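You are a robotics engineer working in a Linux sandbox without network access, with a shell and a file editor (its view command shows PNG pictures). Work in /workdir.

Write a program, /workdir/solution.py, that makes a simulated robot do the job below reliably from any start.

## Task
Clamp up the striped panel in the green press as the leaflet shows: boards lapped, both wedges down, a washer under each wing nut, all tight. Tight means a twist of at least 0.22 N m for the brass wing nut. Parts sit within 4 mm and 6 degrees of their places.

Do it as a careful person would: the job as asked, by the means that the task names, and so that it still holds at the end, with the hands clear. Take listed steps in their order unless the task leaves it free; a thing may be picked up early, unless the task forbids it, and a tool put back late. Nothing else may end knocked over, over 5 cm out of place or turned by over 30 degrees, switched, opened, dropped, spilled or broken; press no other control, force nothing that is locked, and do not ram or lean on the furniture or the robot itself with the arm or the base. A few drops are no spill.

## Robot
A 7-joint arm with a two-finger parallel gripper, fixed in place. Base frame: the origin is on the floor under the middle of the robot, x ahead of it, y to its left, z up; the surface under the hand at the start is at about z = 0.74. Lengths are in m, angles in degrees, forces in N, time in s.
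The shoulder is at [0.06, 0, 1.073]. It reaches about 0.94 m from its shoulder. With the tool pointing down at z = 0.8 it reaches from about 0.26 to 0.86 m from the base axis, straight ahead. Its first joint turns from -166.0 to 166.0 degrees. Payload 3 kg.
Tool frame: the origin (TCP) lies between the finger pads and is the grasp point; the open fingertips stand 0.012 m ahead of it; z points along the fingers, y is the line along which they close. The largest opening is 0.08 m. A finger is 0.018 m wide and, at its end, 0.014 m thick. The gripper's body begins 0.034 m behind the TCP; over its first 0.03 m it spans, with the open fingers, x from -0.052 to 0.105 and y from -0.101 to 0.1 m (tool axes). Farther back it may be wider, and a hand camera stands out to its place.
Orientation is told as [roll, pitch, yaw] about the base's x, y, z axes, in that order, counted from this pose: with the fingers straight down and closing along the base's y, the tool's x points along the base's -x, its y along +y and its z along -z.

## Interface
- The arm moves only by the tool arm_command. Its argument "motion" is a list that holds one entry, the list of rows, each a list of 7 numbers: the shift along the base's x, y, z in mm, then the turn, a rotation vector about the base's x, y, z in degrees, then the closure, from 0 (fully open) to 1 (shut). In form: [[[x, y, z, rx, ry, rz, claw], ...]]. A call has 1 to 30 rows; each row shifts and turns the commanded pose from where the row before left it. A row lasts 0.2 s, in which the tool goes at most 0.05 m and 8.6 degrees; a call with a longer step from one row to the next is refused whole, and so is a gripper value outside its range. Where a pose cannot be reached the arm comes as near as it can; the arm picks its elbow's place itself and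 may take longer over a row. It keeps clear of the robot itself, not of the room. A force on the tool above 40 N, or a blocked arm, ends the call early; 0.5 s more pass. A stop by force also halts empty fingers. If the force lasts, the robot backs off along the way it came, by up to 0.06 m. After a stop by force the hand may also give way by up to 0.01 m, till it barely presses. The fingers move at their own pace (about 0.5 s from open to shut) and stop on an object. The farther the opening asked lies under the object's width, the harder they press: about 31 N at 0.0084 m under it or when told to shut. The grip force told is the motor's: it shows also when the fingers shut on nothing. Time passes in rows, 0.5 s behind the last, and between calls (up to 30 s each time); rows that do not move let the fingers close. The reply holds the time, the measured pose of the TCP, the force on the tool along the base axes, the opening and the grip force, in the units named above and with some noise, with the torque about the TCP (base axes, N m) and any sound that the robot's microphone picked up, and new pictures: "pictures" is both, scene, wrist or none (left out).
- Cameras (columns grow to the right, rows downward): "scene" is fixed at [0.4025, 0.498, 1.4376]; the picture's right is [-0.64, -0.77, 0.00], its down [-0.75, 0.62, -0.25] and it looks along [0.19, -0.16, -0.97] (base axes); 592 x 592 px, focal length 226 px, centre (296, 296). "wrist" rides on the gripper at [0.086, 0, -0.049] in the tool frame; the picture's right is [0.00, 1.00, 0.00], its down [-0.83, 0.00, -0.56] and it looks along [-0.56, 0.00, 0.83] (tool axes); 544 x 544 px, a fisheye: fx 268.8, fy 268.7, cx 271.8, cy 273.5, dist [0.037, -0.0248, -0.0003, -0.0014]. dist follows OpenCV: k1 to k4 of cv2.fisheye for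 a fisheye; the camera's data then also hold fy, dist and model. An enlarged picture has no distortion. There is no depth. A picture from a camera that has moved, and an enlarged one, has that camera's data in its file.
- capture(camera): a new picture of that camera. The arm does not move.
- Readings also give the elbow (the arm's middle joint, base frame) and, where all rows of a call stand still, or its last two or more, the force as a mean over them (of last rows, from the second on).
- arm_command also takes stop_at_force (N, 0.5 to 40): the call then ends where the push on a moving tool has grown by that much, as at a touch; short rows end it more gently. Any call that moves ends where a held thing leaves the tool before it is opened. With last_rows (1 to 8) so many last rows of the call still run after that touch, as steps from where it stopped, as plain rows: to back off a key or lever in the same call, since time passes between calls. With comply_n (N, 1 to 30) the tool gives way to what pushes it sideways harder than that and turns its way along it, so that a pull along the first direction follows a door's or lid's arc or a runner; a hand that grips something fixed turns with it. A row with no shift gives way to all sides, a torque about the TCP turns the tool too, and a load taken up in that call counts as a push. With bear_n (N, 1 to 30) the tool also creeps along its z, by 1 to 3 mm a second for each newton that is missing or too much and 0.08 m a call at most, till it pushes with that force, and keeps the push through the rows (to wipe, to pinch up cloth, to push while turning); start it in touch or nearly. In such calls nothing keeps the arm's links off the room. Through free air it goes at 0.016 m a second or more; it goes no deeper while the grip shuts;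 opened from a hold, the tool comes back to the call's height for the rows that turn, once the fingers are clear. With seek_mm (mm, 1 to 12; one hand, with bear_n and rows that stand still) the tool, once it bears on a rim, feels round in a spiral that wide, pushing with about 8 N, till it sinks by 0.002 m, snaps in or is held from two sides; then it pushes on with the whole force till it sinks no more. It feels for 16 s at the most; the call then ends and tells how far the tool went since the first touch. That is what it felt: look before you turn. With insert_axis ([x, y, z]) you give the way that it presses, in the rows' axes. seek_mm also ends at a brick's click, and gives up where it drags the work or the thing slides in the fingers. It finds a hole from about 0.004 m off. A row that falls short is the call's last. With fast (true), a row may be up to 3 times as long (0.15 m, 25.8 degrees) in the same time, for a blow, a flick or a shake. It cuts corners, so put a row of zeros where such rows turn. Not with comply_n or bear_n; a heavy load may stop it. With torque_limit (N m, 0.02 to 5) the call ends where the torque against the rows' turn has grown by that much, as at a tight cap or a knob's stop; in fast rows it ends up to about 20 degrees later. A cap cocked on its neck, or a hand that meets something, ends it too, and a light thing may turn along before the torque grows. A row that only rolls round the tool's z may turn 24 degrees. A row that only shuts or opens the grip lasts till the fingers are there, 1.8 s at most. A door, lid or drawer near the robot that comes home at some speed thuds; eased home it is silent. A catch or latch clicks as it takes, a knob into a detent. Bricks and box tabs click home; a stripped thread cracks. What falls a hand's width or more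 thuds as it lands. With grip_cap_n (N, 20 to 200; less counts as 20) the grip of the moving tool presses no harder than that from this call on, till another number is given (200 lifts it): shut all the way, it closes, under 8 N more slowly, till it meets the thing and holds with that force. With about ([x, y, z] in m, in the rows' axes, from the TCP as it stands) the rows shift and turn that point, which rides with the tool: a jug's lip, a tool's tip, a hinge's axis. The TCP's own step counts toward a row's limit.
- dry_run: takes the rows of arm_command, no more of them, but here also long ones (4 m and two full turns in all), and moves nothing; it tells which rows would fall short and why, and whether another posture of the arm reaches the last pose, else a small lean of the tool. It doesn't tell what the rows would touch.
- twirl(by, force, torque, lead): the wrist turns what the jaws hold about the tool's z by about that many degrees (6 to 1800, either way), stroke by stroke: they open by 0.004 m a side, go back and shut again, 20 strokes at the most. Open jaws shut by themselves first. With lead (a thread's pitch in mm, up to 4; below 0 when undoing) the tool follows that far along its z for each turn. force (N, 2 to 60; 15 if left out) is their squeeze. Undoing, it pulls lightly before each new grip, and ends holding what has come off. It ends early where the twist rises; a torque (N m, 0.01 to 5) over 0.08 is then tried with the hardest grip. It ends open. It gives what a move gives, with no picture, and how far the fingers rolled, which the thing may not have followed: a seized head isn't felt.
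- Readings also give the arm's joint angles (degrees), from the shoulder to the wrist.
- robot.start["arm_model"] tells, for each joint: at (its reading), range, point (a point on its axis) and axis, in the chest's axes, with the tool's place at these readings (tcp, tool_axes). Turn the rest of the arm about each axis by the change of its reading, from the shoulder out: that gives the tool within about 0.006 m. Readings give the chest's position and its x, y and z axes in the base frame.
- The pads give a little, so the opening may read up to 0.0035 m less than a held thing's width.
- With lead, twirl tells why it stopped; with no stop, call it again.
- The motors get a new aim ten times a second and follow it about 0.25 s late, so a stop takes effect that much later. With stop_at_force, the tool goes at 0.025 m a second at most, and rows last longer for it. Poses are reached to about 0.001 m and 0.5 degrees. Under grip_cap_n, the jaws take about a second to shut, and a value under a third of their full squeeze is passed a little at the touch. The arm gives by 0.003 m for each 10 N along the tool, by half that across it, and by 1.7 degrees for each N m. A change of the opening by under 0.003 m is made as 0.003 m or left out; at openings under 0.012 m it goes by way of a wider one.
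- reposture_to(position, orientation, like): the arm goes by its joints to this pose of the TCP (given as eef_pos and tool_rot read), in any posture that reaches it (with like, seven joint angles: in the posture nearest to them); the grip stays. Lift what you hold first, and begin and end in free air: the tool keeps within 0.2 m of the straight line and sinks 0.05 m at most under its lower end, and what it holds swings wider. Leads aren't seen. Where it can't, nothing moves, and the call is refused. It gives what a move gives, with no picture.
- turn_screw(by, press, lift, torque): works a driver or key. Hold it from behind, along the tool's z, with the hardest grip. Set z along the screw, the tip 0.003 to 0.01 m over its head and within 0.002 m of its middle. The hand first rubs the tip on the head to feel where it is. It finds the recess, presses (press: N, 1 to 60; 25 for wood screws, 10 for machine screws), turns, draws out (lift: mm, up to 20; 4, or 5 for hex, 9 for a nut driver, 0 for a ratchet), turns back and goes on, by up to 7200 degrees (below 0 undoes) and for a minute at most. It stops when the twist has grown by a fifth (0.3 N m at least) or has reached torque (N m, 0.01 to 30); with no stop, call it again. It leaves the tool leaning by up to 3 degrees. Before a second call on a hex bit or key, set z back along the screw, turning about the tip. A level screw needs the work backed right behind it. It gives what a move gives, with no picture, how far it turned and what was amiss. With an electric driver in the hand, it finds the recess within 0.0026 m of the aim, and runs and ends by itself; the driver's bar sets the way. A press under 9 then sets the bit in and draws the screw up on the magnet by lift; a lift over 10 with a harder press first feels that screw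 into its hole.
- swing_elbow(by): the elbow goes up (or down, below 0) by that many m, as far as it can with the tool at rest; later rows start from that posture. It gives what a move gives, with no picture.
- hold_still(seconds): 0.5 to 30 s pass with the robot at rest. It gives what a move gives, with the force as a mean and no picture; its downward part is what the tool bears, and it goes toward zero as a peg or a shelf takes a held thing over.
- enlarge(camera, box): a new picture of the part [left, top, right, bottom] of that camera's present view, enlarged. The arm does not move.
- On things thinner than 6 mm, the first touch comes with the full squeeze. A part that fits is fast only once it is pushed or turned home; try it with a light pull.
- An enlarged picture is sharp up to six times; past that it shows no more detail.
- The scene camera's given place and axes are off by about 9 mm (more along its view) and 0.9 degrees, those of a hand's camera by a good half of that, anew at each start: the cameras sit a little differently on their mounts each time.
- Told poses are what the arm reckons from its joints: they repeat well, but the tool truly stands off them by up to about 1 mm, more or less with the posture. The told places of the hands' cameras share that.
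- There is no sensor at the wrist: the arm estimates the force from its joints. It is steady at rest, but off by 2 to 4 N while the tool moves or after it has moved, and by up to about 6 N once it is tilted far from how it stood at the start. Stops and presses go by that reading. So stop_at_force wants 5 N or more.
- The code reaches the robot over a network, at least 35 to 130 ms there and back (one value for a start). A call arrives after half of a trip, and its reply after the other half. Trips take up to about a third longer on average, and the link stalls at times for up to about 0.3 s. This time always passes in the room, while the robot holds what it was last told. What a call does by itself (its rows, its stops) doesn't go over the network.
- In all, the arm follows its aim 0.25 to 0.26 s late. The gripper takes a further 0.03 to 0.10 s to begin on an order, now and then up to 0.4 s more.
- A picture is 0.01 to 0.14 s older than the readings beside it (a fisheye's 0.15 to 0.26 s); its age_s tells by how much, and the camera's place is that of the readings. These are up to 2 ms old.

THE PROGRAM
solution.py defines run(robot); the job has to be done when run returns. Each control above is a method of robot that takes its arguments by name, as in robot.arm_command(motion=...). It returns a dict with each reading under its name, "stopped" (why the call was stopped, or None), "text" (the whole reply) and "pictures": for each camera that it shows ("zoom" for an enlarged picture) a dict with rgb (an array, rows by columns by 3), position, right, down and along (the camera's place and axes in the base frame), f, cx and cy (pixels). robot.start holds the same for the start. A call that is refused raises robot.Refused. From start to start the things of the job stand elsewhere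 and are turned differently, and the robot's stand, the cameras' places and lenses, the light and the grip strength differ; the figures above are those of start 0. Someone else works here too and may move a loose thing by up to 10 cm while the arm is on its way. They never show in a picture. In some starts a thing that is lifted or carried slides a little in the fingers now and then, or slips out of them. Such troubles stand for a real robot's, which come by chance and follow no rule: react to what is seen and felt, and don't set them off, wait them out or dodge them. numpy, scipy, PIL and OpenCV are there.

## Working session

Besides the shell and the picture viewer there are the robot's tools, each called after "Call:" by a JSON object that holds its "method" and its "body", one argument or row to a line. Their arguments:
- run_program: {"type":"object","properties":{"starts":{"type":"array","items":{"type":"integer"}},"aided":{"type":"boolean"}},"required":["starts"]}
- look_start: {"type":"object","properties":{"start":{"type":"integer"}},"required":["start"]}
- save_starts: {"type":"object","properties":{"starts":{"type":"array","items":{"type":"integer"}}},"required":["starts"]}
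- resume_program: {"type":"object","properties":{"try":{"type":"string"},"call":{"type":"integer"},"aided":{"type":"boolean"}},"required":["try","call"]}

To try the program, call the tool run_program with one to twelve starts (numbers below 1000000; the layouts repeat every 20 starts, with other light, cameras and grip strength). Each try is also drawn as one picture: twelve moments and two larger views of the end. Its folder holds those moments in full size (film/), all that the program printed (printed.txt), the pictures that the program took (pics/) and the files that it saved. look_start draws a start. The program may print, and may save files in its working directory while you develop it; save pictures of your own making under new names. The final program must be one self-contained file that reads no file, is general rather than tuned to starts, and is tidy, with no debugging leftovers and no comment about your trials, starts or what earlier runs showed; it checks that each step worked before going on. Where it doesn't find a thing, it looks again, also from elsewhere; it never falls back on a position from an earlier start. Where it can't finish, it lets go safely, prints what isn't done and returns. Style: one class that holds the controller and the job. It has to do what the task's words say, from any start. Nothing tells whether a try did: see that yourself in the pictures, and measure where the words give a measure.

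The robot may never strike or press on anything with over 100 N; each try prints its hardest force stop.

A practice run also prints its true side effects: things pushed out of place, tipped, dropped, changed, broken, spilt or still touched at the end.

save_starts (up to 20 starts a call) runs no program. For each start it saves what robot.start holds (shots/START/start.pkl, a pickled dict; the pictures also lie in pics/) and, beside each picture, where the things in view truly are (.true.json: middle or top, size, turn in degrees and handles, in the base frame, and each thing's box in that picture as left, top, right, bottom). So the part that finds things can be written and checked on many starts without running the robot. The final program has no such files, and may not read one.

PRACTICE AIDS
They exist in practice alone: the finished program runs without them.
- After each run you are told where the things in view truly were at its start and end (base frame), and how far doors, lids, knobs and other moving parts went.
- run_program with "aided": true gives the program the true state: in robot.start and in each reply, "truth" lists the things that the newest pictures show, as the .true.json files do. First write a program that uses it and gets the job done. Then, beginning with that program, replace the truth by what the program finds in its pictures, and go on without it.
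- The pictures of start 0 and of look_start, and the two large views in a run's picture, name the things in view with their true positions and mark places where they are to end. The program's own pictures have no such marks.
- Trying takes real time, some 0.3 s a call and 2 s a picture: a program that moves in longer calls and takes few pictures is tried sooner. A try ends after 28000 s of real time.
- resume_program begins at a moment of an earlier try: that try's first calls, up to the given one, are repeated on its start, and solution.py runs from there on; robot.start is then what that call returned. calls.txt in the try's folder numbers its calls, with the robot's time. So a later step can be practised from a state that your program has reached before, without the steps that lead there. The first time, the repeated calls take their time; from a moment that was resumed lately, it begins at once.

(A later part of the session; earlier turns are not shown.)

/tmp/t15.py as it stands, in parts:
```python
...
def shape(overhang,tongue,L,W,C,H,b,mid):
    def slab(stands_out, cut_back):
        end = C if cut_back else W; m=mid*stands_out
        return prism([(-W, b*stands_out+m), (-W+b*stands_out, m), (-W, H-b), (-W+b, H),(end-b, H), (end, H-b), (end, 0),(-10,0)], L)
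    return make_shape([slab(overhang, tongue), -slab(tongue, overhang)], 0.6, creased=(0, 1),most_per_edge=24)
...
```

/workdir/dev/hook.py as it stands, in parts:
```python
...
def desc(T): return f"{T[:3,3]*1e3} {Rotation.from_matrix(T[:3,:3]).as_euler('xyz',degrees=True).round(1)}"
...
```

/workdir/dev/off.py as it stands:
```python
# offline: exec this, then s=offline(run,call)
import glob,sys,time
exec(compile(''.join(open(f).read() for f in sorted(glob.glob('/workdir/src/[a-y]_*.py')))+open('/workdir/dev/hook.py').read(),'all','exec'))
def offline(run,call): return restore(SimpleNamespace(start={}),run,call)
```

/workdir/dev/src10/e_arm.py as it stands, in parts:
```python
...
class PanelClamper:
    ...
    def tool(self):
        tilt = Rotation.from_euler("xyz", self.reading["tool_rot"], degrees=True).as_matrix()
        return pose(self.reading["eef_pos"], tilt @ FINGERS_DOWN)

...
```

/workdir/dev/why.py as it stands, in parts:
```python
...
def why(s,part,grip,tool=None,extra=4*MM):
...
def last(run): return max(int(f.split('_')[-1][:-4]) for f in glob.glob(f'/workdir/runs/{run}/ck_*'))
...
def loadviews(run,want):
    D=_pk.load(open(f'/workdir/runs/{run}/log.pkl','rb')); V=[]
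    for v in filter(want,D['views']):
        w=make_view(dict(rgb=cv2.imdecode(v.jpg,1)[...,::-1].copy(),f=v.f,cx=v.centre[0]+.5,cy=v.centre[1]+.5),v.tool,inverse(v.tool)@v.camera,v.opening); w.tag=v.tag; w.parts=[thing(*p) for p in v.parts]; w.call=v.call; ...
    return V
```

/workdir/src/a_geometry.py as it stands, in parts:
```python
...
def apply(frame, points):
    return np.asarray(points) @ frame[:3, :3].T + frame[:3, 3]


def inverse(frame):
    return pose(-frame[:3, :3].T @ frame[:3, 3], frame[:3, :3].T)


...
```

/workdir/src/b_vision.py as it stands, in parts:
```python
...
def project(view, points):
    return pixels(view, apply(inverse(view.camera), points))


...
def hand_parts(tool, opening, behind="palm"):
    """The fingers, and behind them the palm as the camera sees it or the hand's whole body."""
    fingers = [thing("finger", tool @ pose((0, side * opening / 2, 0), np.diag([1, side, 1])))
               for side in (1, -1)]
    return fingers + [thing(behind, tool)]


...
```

View /tmp/a.png

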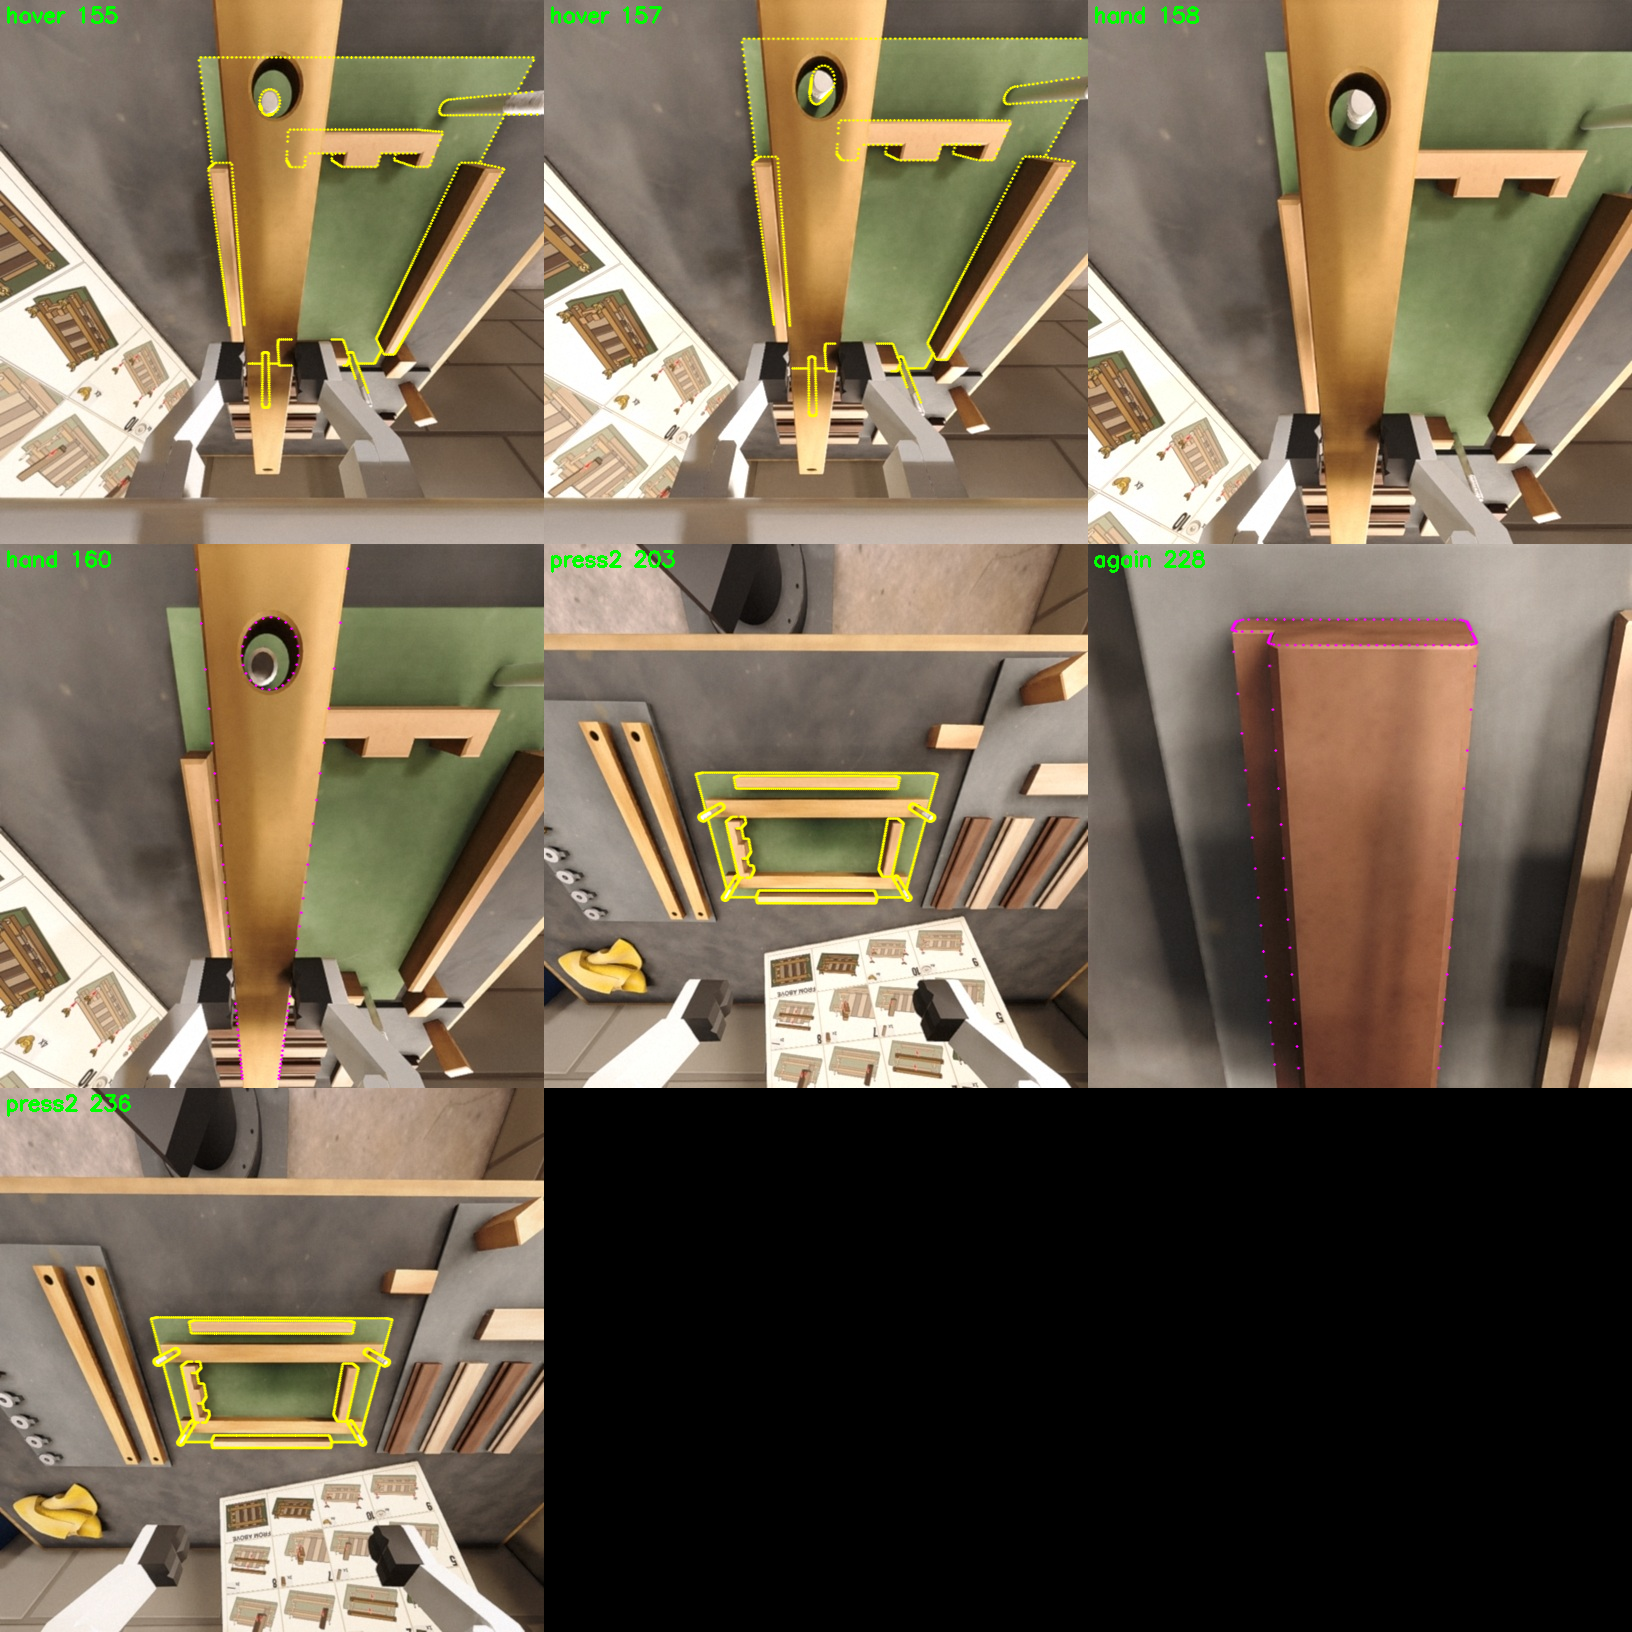

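```bash
cd /workdir && grep -h "^press" runs/0[34]*/out.txt | tr -d '[]' | awk '{printf "%.1f\n",$4}' | sort -n | uniq -c | awk '{printf "%s:%s ",$2,$1}'; cat dev/cal.py | head -30; cat > /tmp/t.py <<'E'
import sys; sys.argv=sys.argv[:1]
exec(open('/workdir/dev/why.py').read())
ims=[]
for run in ('041_start15','041_start5','041_start3'):
    s=offline(run,last(run)); v=loadviews(run,lambda v:v.tag=='press')[-1]; v.camera=v.tool@s.mount
    print(desc(inverse(s.told_mount)@s.mount),(s.mount-s.told_mount)[:3,3]*1e3)
    im=v.rgb[...,::-1].copy()
    for f in hand_parts(v.tool,v.opening)[:2]:
        for p in project(v,apply(f.pose,f.shape.marks[::4,:3])): cv2.circle(im,tuple(p.round().astype(int)),1,(255,0,255),-1)
    ims.append(im)
cv2.imwrite('/tmp/a.png',np.hstack(ims))
E
python3 /tmp/t.py
```

```text
758.8:1 758.9:2 759.0:3 759.1:3 759.2:4 759.3:12 759.4:7 759.5:12 759.6:4 759.7:2 759.8:8 759.9:7 760.0:4 760.1:2 760.2:1 760.5:1 764.6:1 exec(open('/workdir/dev/lib.py').read())
import os
_pi=press_in; S=[]
def press_in(v,r): p=_pi(v,r); S.append((p.pose.copy(),p.support)); return p
for r in sorted(sum((glob.glob(f'/workdir/runs/{g}') for g in sys.argv[1:]),[])):
    r=os.path.basename(r); D=loadlog(r,lambda v:v.tag=='press'); V=D['views'][:5]; S.clear()
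    told=inverse(V[0].tool)@V[0].camera; t=V[4].tool; yaw=heading(-t[:3,0]); rough=pose(t[:3,3],turn(UP,yaw-90))@pose((0,.04,-.055))
    p,m=calibrate(rough,V,told); d=inverse(told)@m
    print(r[-2:],'%.2f z%.1f'%(p.support,p.pose[2,3]*1e3),(d[:3,3]*1e3).round(0),'|',' '.join('%.0f(%.2f)'%(np.linalg.norm((q-p.pose)[:3,3])*1e3,s) for q,s in S))
[-2.45  0.44  1.04] [-0.1 -0.1  0.1] [-0.95 -2.45  0.61]
[-0.33  1.    1.37] [-0.  -0.8  0.5] [-1.6  -0.33  0.57]
[ 0.27 -1.69  2.46] [-0.2 -0.2  0.1] [0.02 0.27 2.99]
```

View /tmp/a.png

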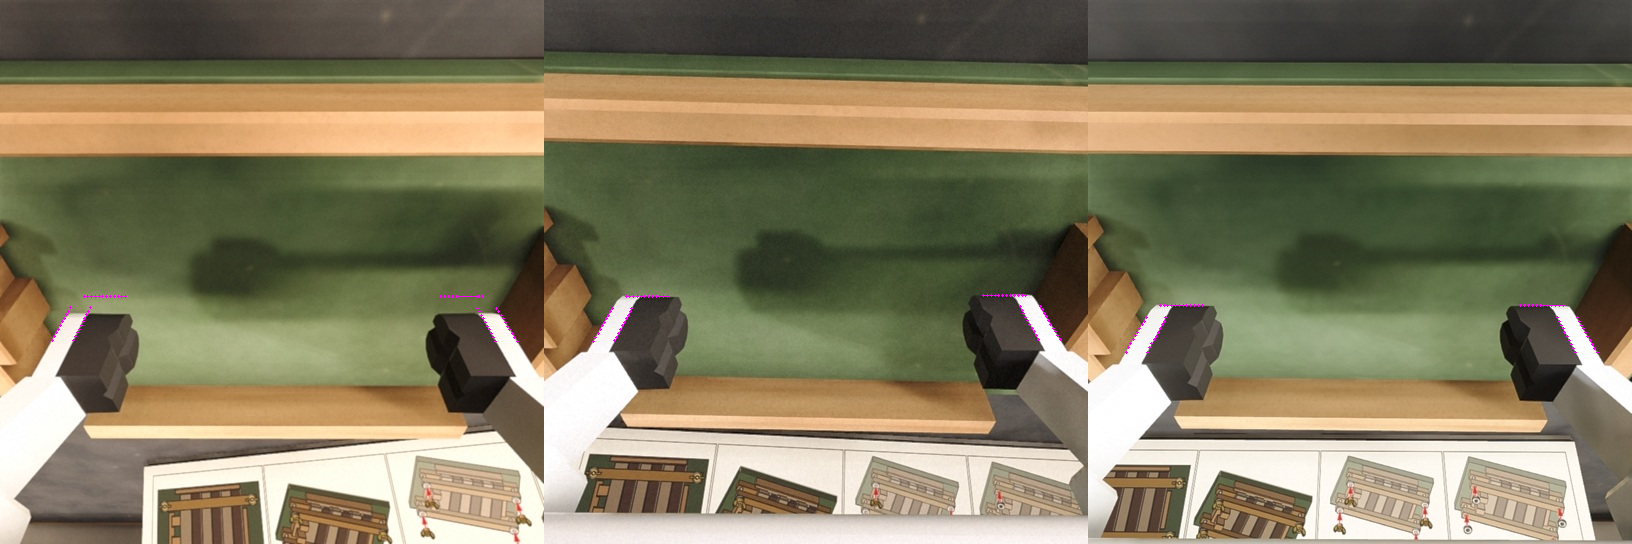

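```bash
cd /workdir && ls dev src runs | head -120 && wc -l src/*
```

```text
dev:
after.sh
air.py
aside.py
build.sh
cal.pkl
cal.py
cmp.py
collect.py
cross.py
data.py
dr.sh
drops.py
ed.py
fails.sh
full.py
hook.py
ident.py
lib.py
lies.py
mats.py
meas.py
mk.py
mont.py
notch.py
nuts.py
off.py
pic.py
placed.py
plans.py
ready.py
seg.sh
show.py
slide.py
smoke.py
src10
src4
src5
src6
src7
src8
src9
torq.py
why.py
xlib.py

runs:
002_start0
003_start0
004_start0
005_start1
005_start10
005_start11
005_start12
005_start2
005_start3
005_start4
005_start5
005_start6
005_start7
005_start8
005_start9
007_start0
008_start0
009_start0
009_start1
009_start2
009_start3
010_start10
010_start12
010_start13
010_start15
010_start16
010_start17
010_start4
010_start5
010_start6
010_start7
010_start8
010_start9
011_start0
012_start0
013_start11
013_start12
013_start14
013_start18
013_start19
013_start5
014_start0
014_start6
015_start0
016_start0
017_start0
018_start0
019_start0
020_start0
021_start0
022_start0
023_start0
024_start0
025_start0
026_start0
027_start0
027_start14
028_start21
028_start22
028_start23
028_start24
028_start25
028_start26
028_start27
028_start28
028_start29
028_start30
029_start23
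029_start29
029_start31
029_start34
029_start38
029_start40
   334 src/a_geometry.py
   246 src/b_vision.py
   207 src/c_motion.py
   350 src/d_find.py
   227 src/e_arm.py
   193 src/f_stock.py
   440 src/g_handle.py
   212 src/h_job.py
     4 src/z_run.py
  2213 total
```

```bash
cd /workdir && cat src/d_find.py
```

```text
# ---------------------------------------------------------------- finding things

def ground_grid(centre, half, step, height):
    ticks = np.arange(-half, half, step)
    xs, ys = np.meshgrid(ticks + centre[0], ticks + centre[1])
    return np.dstack([xs, ys, np.full_like(xs, height)])


def log_colours(rgb):
    return np.log(cv2.GaussianBlur(rgb.astype(np.float32), (0, 0), 1) + 6)


def is_green(colours):
    red, green, blue = np.moveaxis(colours, -1, 0)
    return (green - 0.7 * red - 0.3 * blue > 0.075) & (green > blue + 0.1) & (green > red - 0.05)


def green_base(pictures, centre, half):
    """The rough pose of the press's green base, its y pointing away from the robot, or None."""
    step, best, least = 4 * MM, None, 0.08
    grid = ground_grid(centre, half, step, BENCH_Z + 20 * MM)
    for picture in pictures:
        where = picture_pixels(picture, apply(inverse(camera_pose(picture)), grid))
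        mask = is_green(log_colours(sample(picture["rgb"], where, 0))).astype(np.uint8)
        mask = cv2.morphologyEx(mask, cv2.MORPH_CLOSE, np.ones((7, 7), np.uint8))
        for outline in cv2.findContours(mask, cv2.RETR_EXTERNAL, cv2.CHAIN_APPROX_NONE)[0]:
            middle, sides, angle = cv2.minAreaRect(outline)
            misfit = np.abs(np.sort(sides) * step - (0.19, 0.31)).sum()
            if misfit < least:
                place = grid[0, 0] + np.r_[middle, 0] * step
                across = heading(place) + wrapped(angle + 90 * (sides[0] > sides[1]) - heading(place), 180)
                best, least = pose(place, turn(UP, across - 90)), misfit
    return best


def press_in(view, rough):
    guesses = [thing("press", rough @ pose(rotation=turn(UP, angle))) for angle in (-2, 0, 2)]
    press = search(guesses, [view], lattice((27, 27, 24), 3), 3, others=())[0]
    fit(press, [view], reach=6, doubt=spread(8, (1, 1, 2)))
    return press


def best_supported(parts):
    return max(parts, key=lambda part: part.support)


def calibrate(rough, views, mount):
    """The press and the camera's mount that fit views of the press and the fingers."""
    press = best_supported(press_in(view, rough @ pose(rotation=spin))
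                           for view, spin in product(views[:2], spins(UP, (0, 180))))
    seen = [press_in(view, press.pose) for view in views]
    pairs = [(view.tool, inverse(view.camera) @ one.pose) for view, one in zip(views, seen)
             if one.support > 0.8 * press.support]

    def misfit(steps):
        corners = press.shape.corners[0]
        target = apply(nudged(press.pose, steps[:6]), corners)
        gaps = [apply(tool @ nudged(mount, steps[6:]) @ relative, corners) - target
                for tool, relative in pairs]
        return np.r_[np.ravel(gaps), 0.2 * steps[6:9]] / MM

    steps = least_squares(misfit, np.zeros(12), x_scale=MM, loss="soft_l1").x
    press.pose, mount = nudged(press.pose, steps[:6]), nudged(mount, steps[6:])
    for reach, with_fingers in ((3, False), (3.5, True)):
        for view in views:
            view.camera = view.tool @ mount
        mount = nudged(mount, fit(press, views, reach=reach, doubt=spread(5, 1),
                                  mount_doubt=spread(5, 0.7), with_fingers=with_fingers))
    return press, mount


def mark_foreground(view, material, centre, known):
    """Marks what stands out from the grey bench as this material, save the hand and known parts."""
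    colours = log_colours(view.rgb)
    covered = silhouette(view, hand_parts(view.tool, view.opening) + known)
    view.clear = 1 - cv2.dilate(covered, np.ones((5, 5), np.uint8)).astype(np.float32)
    span = min(0.17, np.linalg.norm(view.camera[:3, 3] - centre) * len(covered) / view.f / 2)
    where = project(view, ground_grid(centre, span, span / 40, BENCH_Z))
    bench = np.exp(sample(colours, where)[sample(view.clear * ~is_green(colours), where, 0) > 0.99])
    if len(bench) < 100:
        bench = np.full((1, 3), 130.0)
    tint = bench[:, 0] - bench[:, 2]
    bench = bench[tint <= np.percentile(tint, 45)]
    view.light = colours.mean(2)
    view.tint = colours - np.median(np.log(bench), axis=0).astype(np.float32)
    red, green, blue = np.moveaxis(view.tint, -1, 0)
    bright = np.clip((np.exp(view.light) - np.percentile(bench.mean(1), 85) - 15) / 35, 0, 1)
    warm = np.clip((red - blue - 0.1) / 0.2, 0, 1)
    yellow = np.clip((green - blue - 1.2 * np.abs(red - green) - 0.04) / 0.2, 0, 1)
    strength = {"wood": warm + bright, "steel": bright - warm - yellow, "brass": yellow + 0.7 * (warm + bright)}
    view.foreground = (np.clip(strength[material], 0, 1) * view.clear).astype(np.float32)
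    view.foreground[is_green(colours) & (red < green - 0.08)] = 0


def foreground_map(views, grid):
    """The foreground that the views agree on, at the height of a grid."""
    layers = []
    for view in views:
        where = project(view, grid)
        filled = cv2.morphologyEx(sample(view.foreground, where), cv2.MORPH_CLOSE,
                                  cv2.getStructuringElement(cv2.MORPH_ELLIPSE, (5, 5)))
        layers.append(np.where(sample(view.clear, where, 0) > 0.99, filled, 2))
    least = np.min(layers, axis=0)
    return np.where(least < 2, least, 0).astype(np.float32)


def patches(views, centre, half, height, sizes):
    """Places and headings of foreground patches of about these sizes (mm), the clearest first."""
    step = 2.0
    grid = ground_grid(centre, half, step * MM, height)
    image = foreground_map(views, grid)
    pivot = ((len(image) - 1) / 2,) * 2
    best, headings = np.zeros_like(image), np.zeros_like(image)
    for length, width in sizes:
        cells = int(length / step), int(width / step)
        for angle in np.arange(0, 180, min(30, 450 / length)):
            matrix = cv2.getRotationMatrix2D(pivot, angle, 1)
            level = cv2.warpAffine(image, matrix, image.shape)
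            inside = cv2.blur(level, (cells[0] - 1 | 1, cells[1] - 1 | 1))
            strips = cv2.blur(level, (3, cells[1] | 1)), cv2.blur(level, (cells[0] | 1, 3))
            round_about = [np.roll(strip, side * (count // 2 + 3), axis)
                           for strip, count, axis in zip(strips, cells, (1, 0)) for side in (1, -1)]
            contrast = inside - 0.5 * np.mean(round_about, axis=0) - 0.3 * np.max(round_about, axis=0)
            contrast = cv2.warpAffine(contrast, matrix, image.shape, flags=cv2.WARP_INVERSE_MAP | 1)
            headings[contrast > best] = angle
            best = np.maximum(best, contrast)
    found = []
    while best.max() > 0.25 and len(found) < 12:
        row, column = np.unravel_index(best.argmax(), best.shape)
        frame = pose(grid[row, column], turn(UP, headings[row, column]))
        found.append(SimpleNamespace(pose=frame, score=best[row, column]))
        local = np.abs(apply(inverse(frame), grid)) / MM
        best[(local[..., 0] < 0.6 * length + 8) & (local[..., 1] < 0.6 * width + 8)] = 0
    return found


def find_mat(views, near):
    """The mat near a pose: it is a little lighter than the bench. Wood must be marked in the views."""
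    step, best, mat = 2 * MM, 0.0, None
    flat = ground_grid((0, 0), 0.26, step, 0)
    size = np.ptp(SHAPES["mat"].points, axis=0)
    bare = [np.where(cv2.erode(view.clear * (view.foreground < 0.2), np.ones((5, 5))), view.light, np.nan)
            for view in views]
    for angle in np.arange(-30, 30.1, 0.75):
        frame = near @ pose(rotation=turn(UP, angle))
        lights = np.array([sample(light, project(view, apply(frame, flat)), np.nan)
                           for view, light in zip(views, bare)])
        score, shift = 0.0, np.zeros(3)
        for axis, rows in enumerate((lights, lights.transpose(0, 2, 1))):
            slopes = np.ma.masked_invalid(rows[:, 70:-70:2, 2:] - rows[:, 70:-70:2, :-2])
            rises = np.ma.median(slopes, axis=(0, 1)).filled(0) * np.minimum(slopes.count((0, 1)) / 40, 1)
            rises += 5 * np.clip(slopes.filled(0), -0.15, 0.15).mean((0, 1))
            span = round(size[axis] / step)
            pairs = rises[:-span] - rises[span:]
            score, shift[axis] = score + pairs.max(), flat[0, pairs.argmax() + 1, 0] + size[axis] / 2
        if score > best:
            best, mat = score, thing("mat", frame @ pose(shift), support=score)
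    return mat


def find_leaflet(view, near):
    """The leaflet that stands about at a pose, leaning toward its x, or None."""
    mark_foreground(view, "wood", near[:3, 3], [])
    guesses = [thing("leaflet", near @ pose(rotation=turn(UP, angle))) for angle in range(-21, 22, 3)]
    leaflet = search(guesses, [view], lattice((150, 150, 0), 7.5), 7.5)[0]
    fit(leaflet, [view], reach=12, doubt=spread((10, 10, 2), (1, 1, 3)))
    return leaflet if leaflet.support > 0.3 else None


def spins(axis, angles):
    return [turn(axis, angle) for angle in angles]


def all_attitudes(step, period):
    """Rotations about step degrees apart, for a shape that repeats after period degrees round its z."""
    attitudes = []
    for tilt in np.arange(0, 181, step):
        count = max(1, round(360 * np.sin(np.radians(tilt)) / step))
        attitudes += [turn(UP, way) @ turn((1, 0, 0), tilt) @ turn(UP, roll)
                      for way in np.arange(count) * 360 / count for roll in np.arange(0, period, step)]
    return attitudes


def bar_attitudes(rolls, pitches, yaws=(0,)):
    """Attitudes of a bar that lies about along x."""
    return list(Rotation.from_euler("xyz", list(product(rolls, pitches, yaws)), degrees=True).as_matrix())


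def family(kinds, count, least_support, material, sizes, height, attitudes, look_alikes=(np.eye(3),)):
    return SimpleNamespace(**locals())


# Sizes are those of a part's patch from above, at its height over the bench (mm). Attitudes are
# tried in sets, the likeliest first. Look-alikes are turns after which a part looks much the same.
FAMILIES = {
    "caul": family(["caul"], 4, 0.42, "wood", [(290, 22)], 18,
                   [bar_attitudes([0], [0], np.arange(-4, 4.1, 0.5)),
                    bar_attitudes(range(-75, 91, 15), range(-4, 5, 2), range(-2, 3))]),
    "board": family(["lapped board", "first board", "last board"], 6, 0.36, "wood", [(160, 34)], 18,
                    [[attitude @ spin for attitude in bar_attitudes(*ranges) for spin in spins(UP, (90, -90))]
                     for ranges in (([0], [0], range(-6, 7)), (range(-40, 41, 10), (-4, 0, 4), (-2, 0, 2)))],
                    spins(UP, (0, 180))),
    "washer": family(["washer"], 4, 0.5, "steel", [(22, 22)], 19,
                     [[np.eye(3)], [attitude for attitude in all_attitudes(15, 1) if attitude[2, 2] > 0.4]]),
    "nut": family(["nut"], 4, 0.42, "brass", [(34, 14), (20, 20)], 15,
                  [spins(UP, range(0, 180, 10))
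                   + [spin @ turn((1, 0, 0), 120) for spin in spins(UP, range(0, 360, 10))],
                   all_attitudes(20, 180)]),
    "wedge": family(["wedge"], 2, 0.62, "wood", [(48, 22), (22, 22)], 23,
                    [spins(UP, range(0, 90, 10))
                     + [spin @ turn((0, 1, 0), 90) for spin in spins(UP, range(0, 180, 10))],
                     [attitude for attitude in all_attitudes(15, 90) if attitude[2, 2] > -0.1]],
                    [spin @ end for spin in spins(UP, (0, 90)) for end in spins((1, 0, 0), (0, 180))]),
}


def resting(kind, position, attitude, level):
    """A part over a position, its lowest point on a level."""
    depth = (SHAPES[kind].points @ attitude[2]).min()
    return thing(kind, pose((*position[:2], level - depth), attitude))


def strays(group, centre, views, supports):
    """Guesses of how a part of a family may lie on the supports near a centre, the likeliest first."""
    half, found = max(length for length, _ in group.sizes) / 2, []
    step, attitudes = 4, group.attitudes[0]
    if half > 50:
        along_x = rotation_between(long_axis(thing(group.kinds[0], pose())), np.eye(3)[0])
        step, attitudes = 7, bar_attitudes([0], np.arange(-2, 3) * 750 / half, np.arange(0, 180, 400 / half)) @ along_x
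    shifts = lattice((100, 100, 44), step)
    heights = (centre + shifts)[:, 2] - height_under(centre + shifts, supports)
    guesses = []
    for strip in np.array_split(shifts[(heights > 0) & (heights < 1.2 * half * MM)], 4):
        guesses += search([thing(group.kinds[0], pose(centre, attitude)) for attitude in attitudes], views, strip, step)
    for guess in sorted(guesses, key=lambda guess: -guess.score):
        if all(distance(guess, other) > 0.02 for other in found):
            found.append(guess)
    return found


def identify(group, rough, levels, views, others):
    """The part of a family that close views show near a rough pose, resting on one of the levels."""
    step, fitted = 3, []
    shifts = np.vstack([lattice((12, 12, 0), step) + UP * (level - levels[0]) for level in levels])
    for attitudes, doubt in zip(group.attitudes, (spread((10, 10, 0.3), (0.1, 0.1, 20)), spread(10, 20))):
        guesses = [resting(kind, rough[:3, 3], rough[:3, :3] @ attitude, levels[0])
                   for kind in group.kinds for attitude in attitudes]
        leaders = []
        for guess in search(guesses, views, shifts, step):
            if len(leaders) < 3 and all(np.trace(guess.pose[:3, :3].T @ other.pose[:3, :3]) < 2.98
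                                        for other in leaders):
                leaders.append(guess)
        for guess in leaders:
            fit(guess, views, others, reach=4, doubt=doubt)
        lead = best_supported(leaders)
        variants = [thing(kind, lead.pose @ pose(rotation=twist))
                    for kind in group.kinds for twist in group.look_alikes]
        for variant in variants:
            fit(variant, views, others, reach=3)
        fitted += variants
        if best_supported(fitted).support > 0.7:
            break
    part = best_supported(fitted)
    if part.kind in ("caul", "washer") and part.pose[2, 2] < 0:
        part.pose = part.pose @ pose(rotation=turn((1, 0, 0), 180))
    return part


def relocate(part, view, others, pivot, twists, reaches, doubts):
    """Finds a part near its known pose in one view. The farther off a pose is, the better it must fit.

    It is sought turned by the twists and shifted within the reaches (mm), in the axes of the pivot.
    The two doubts are those of a part that has stayed and of one that has not. Tells whether it stayed.
    """
    axes, expected = pivot[:3, :3], inverse(pivot) @ part.pose
    guesses = [thing(part.kind, pivot @ pose(rotation=twist) @ expected) for twist in twists]
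    guesses = [thing(part.kind, part.pose), thing(part.kind, part.pose),
               *search(guesses, [view], lattice(reaches, 1.5) @ axes.T, 1.5, others)[:4]]
    for index, guess in enumerate(guesses):
        fit(guess, [view], others, reach=2.5, doubt=doubts[index > 0], play=EXACT, axes=axes)
        change = inverse(pivot) @ guess.pose @ inverse(expected)
        off = np.linalg.norm(change[:3, 3]) / MM + np.degrees(Rotation.from_matrix(change[:3, :3]).magnitude())
        guess.merit = guess.support - (index > 0) * min(0.02 + 0.005 * off, 0.12)
    best = max(guesses, key=lambda guess: guess.merit)
    part.pose, part.support = best.pose, best.support
    return best is guesses[0]


def nut_over_washer(nut, level, view):
    """A nut near its known pose and the washer on a level under it, as one view shows them.

    The nut gives a line of sight; its size and the washer tell where on that line it is.
    """
    def nut_near(position, reaches, doubt):
        guesses = [thing("nut", pose(position, spin)) for spin in spins(UP, range(0, 180, 4))]
        guesses = search(guesses, [view], lattice(reaches, 1), 1, others=())[:3]
        for guess in guesses:
            fit(guess, [view], reach=2, doubt=spread(doubt, (0.1, 0.1, 5)), play=EXACT)
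        return best_supported(guesses)

    rough, pairs = nut_near(nut.pose[:3, 3], (10, 10, 0), 3), []
    sight = rough.pose[:3, 3] - view.camera[:3, 3]
    for height in level + NUT_OVER_WASHER + np.arange(-1, 9, 0.7) * MM:
        above = thing("nut", shifted(rough.pose, sight / sight[2] * (height - rough.pose[2, 3])))
        washer = thing("washer", pose((*above.pose[:2, 3], level)))
        for part, others in ((washer, [above]), (above, [])):
            fit(part, [view], others, reach=1.5, doubt=spread((1, 1, 0.1), 0.1), play=EXACT)
        pairs.append((above, washer))
    _, washer = max(pairs, key=lambda pair: pair[0].support + pair[1].support)
    seen = nut_near(washer.pose[:3, 3] + UP * (NUT_OVER_WASHER + 4 * MM), (0, 0, 5), (0.3, 0.3, 1))
    seen.support = max(seen.support, rough.support)
    return seen, washer


def is_walnut(board, views):
    """Walnut is redder for its brightness than pale wood."""
    face = apply(board.pose, lattice((8, 60, 0), 4) + (-3 * MM, 0, 7 * MM))
    tints = np.vstack([sample(view.tint, project(view, face)[None])[0] for view in views])
    red, green, _ = np.median(tints, axis=0)
    return red - green > 0.06 + 0.2 * max(green, 0)


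def has_plain_top(board, views, others):
    """Whether a board's top runs out to its +x side, where the others have their tongue."""
    rims = [thing(kind, board.pose) for kind in ("last board", "lapped board")]
    for rim in rims:
        rim.shape = copy(rim.shape)
        rim.shape.edges = rim.shape.edges[(rim.shape.edges[:, :3:2] > (10 * MM, 5 * MM)).all(1)]
        fit(rim, views, others, reach=1, doubt=spread(0.3, 0.1))
    return rims[0].support > rims[1].support + 0.35


def overhang_evidence(board, view, side=-1):
    """Above 0 if a view shows a notch under this side of the board's near end, below 0 if solid wood.

    The notch's place is compared with the wood beside and over it; where those two differ, the end is hidden.
    """
    behind = apply(inverse(board.pose), view.camera[:3, 3])[1]
    middles = [(side * x, np.copysign(79.5, behind), z) for x, z in ((14.7, -3.3), (8.5, -3.3), (14, 3))]
    spots = project(view, apply(board.pose, np.array(middles)[:, None] * MM + lattice((1.3, 0, 1.3), 0.4)))
    notch, beside, over = sample(view.layers[0], spots).mean(1)
    if abs(behind) < 0.13 or sample(view.clear, spots, 0).min() < 0.99 or np.linalg.norm(beside - over) > 2:
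        return 0.0
    return min(np.linalg.norm(notch - beside) - 1, 1.0)


def family_of(kind):
    return next(name for name, group in FAMILIES.items() if kind in group.kinds)
```

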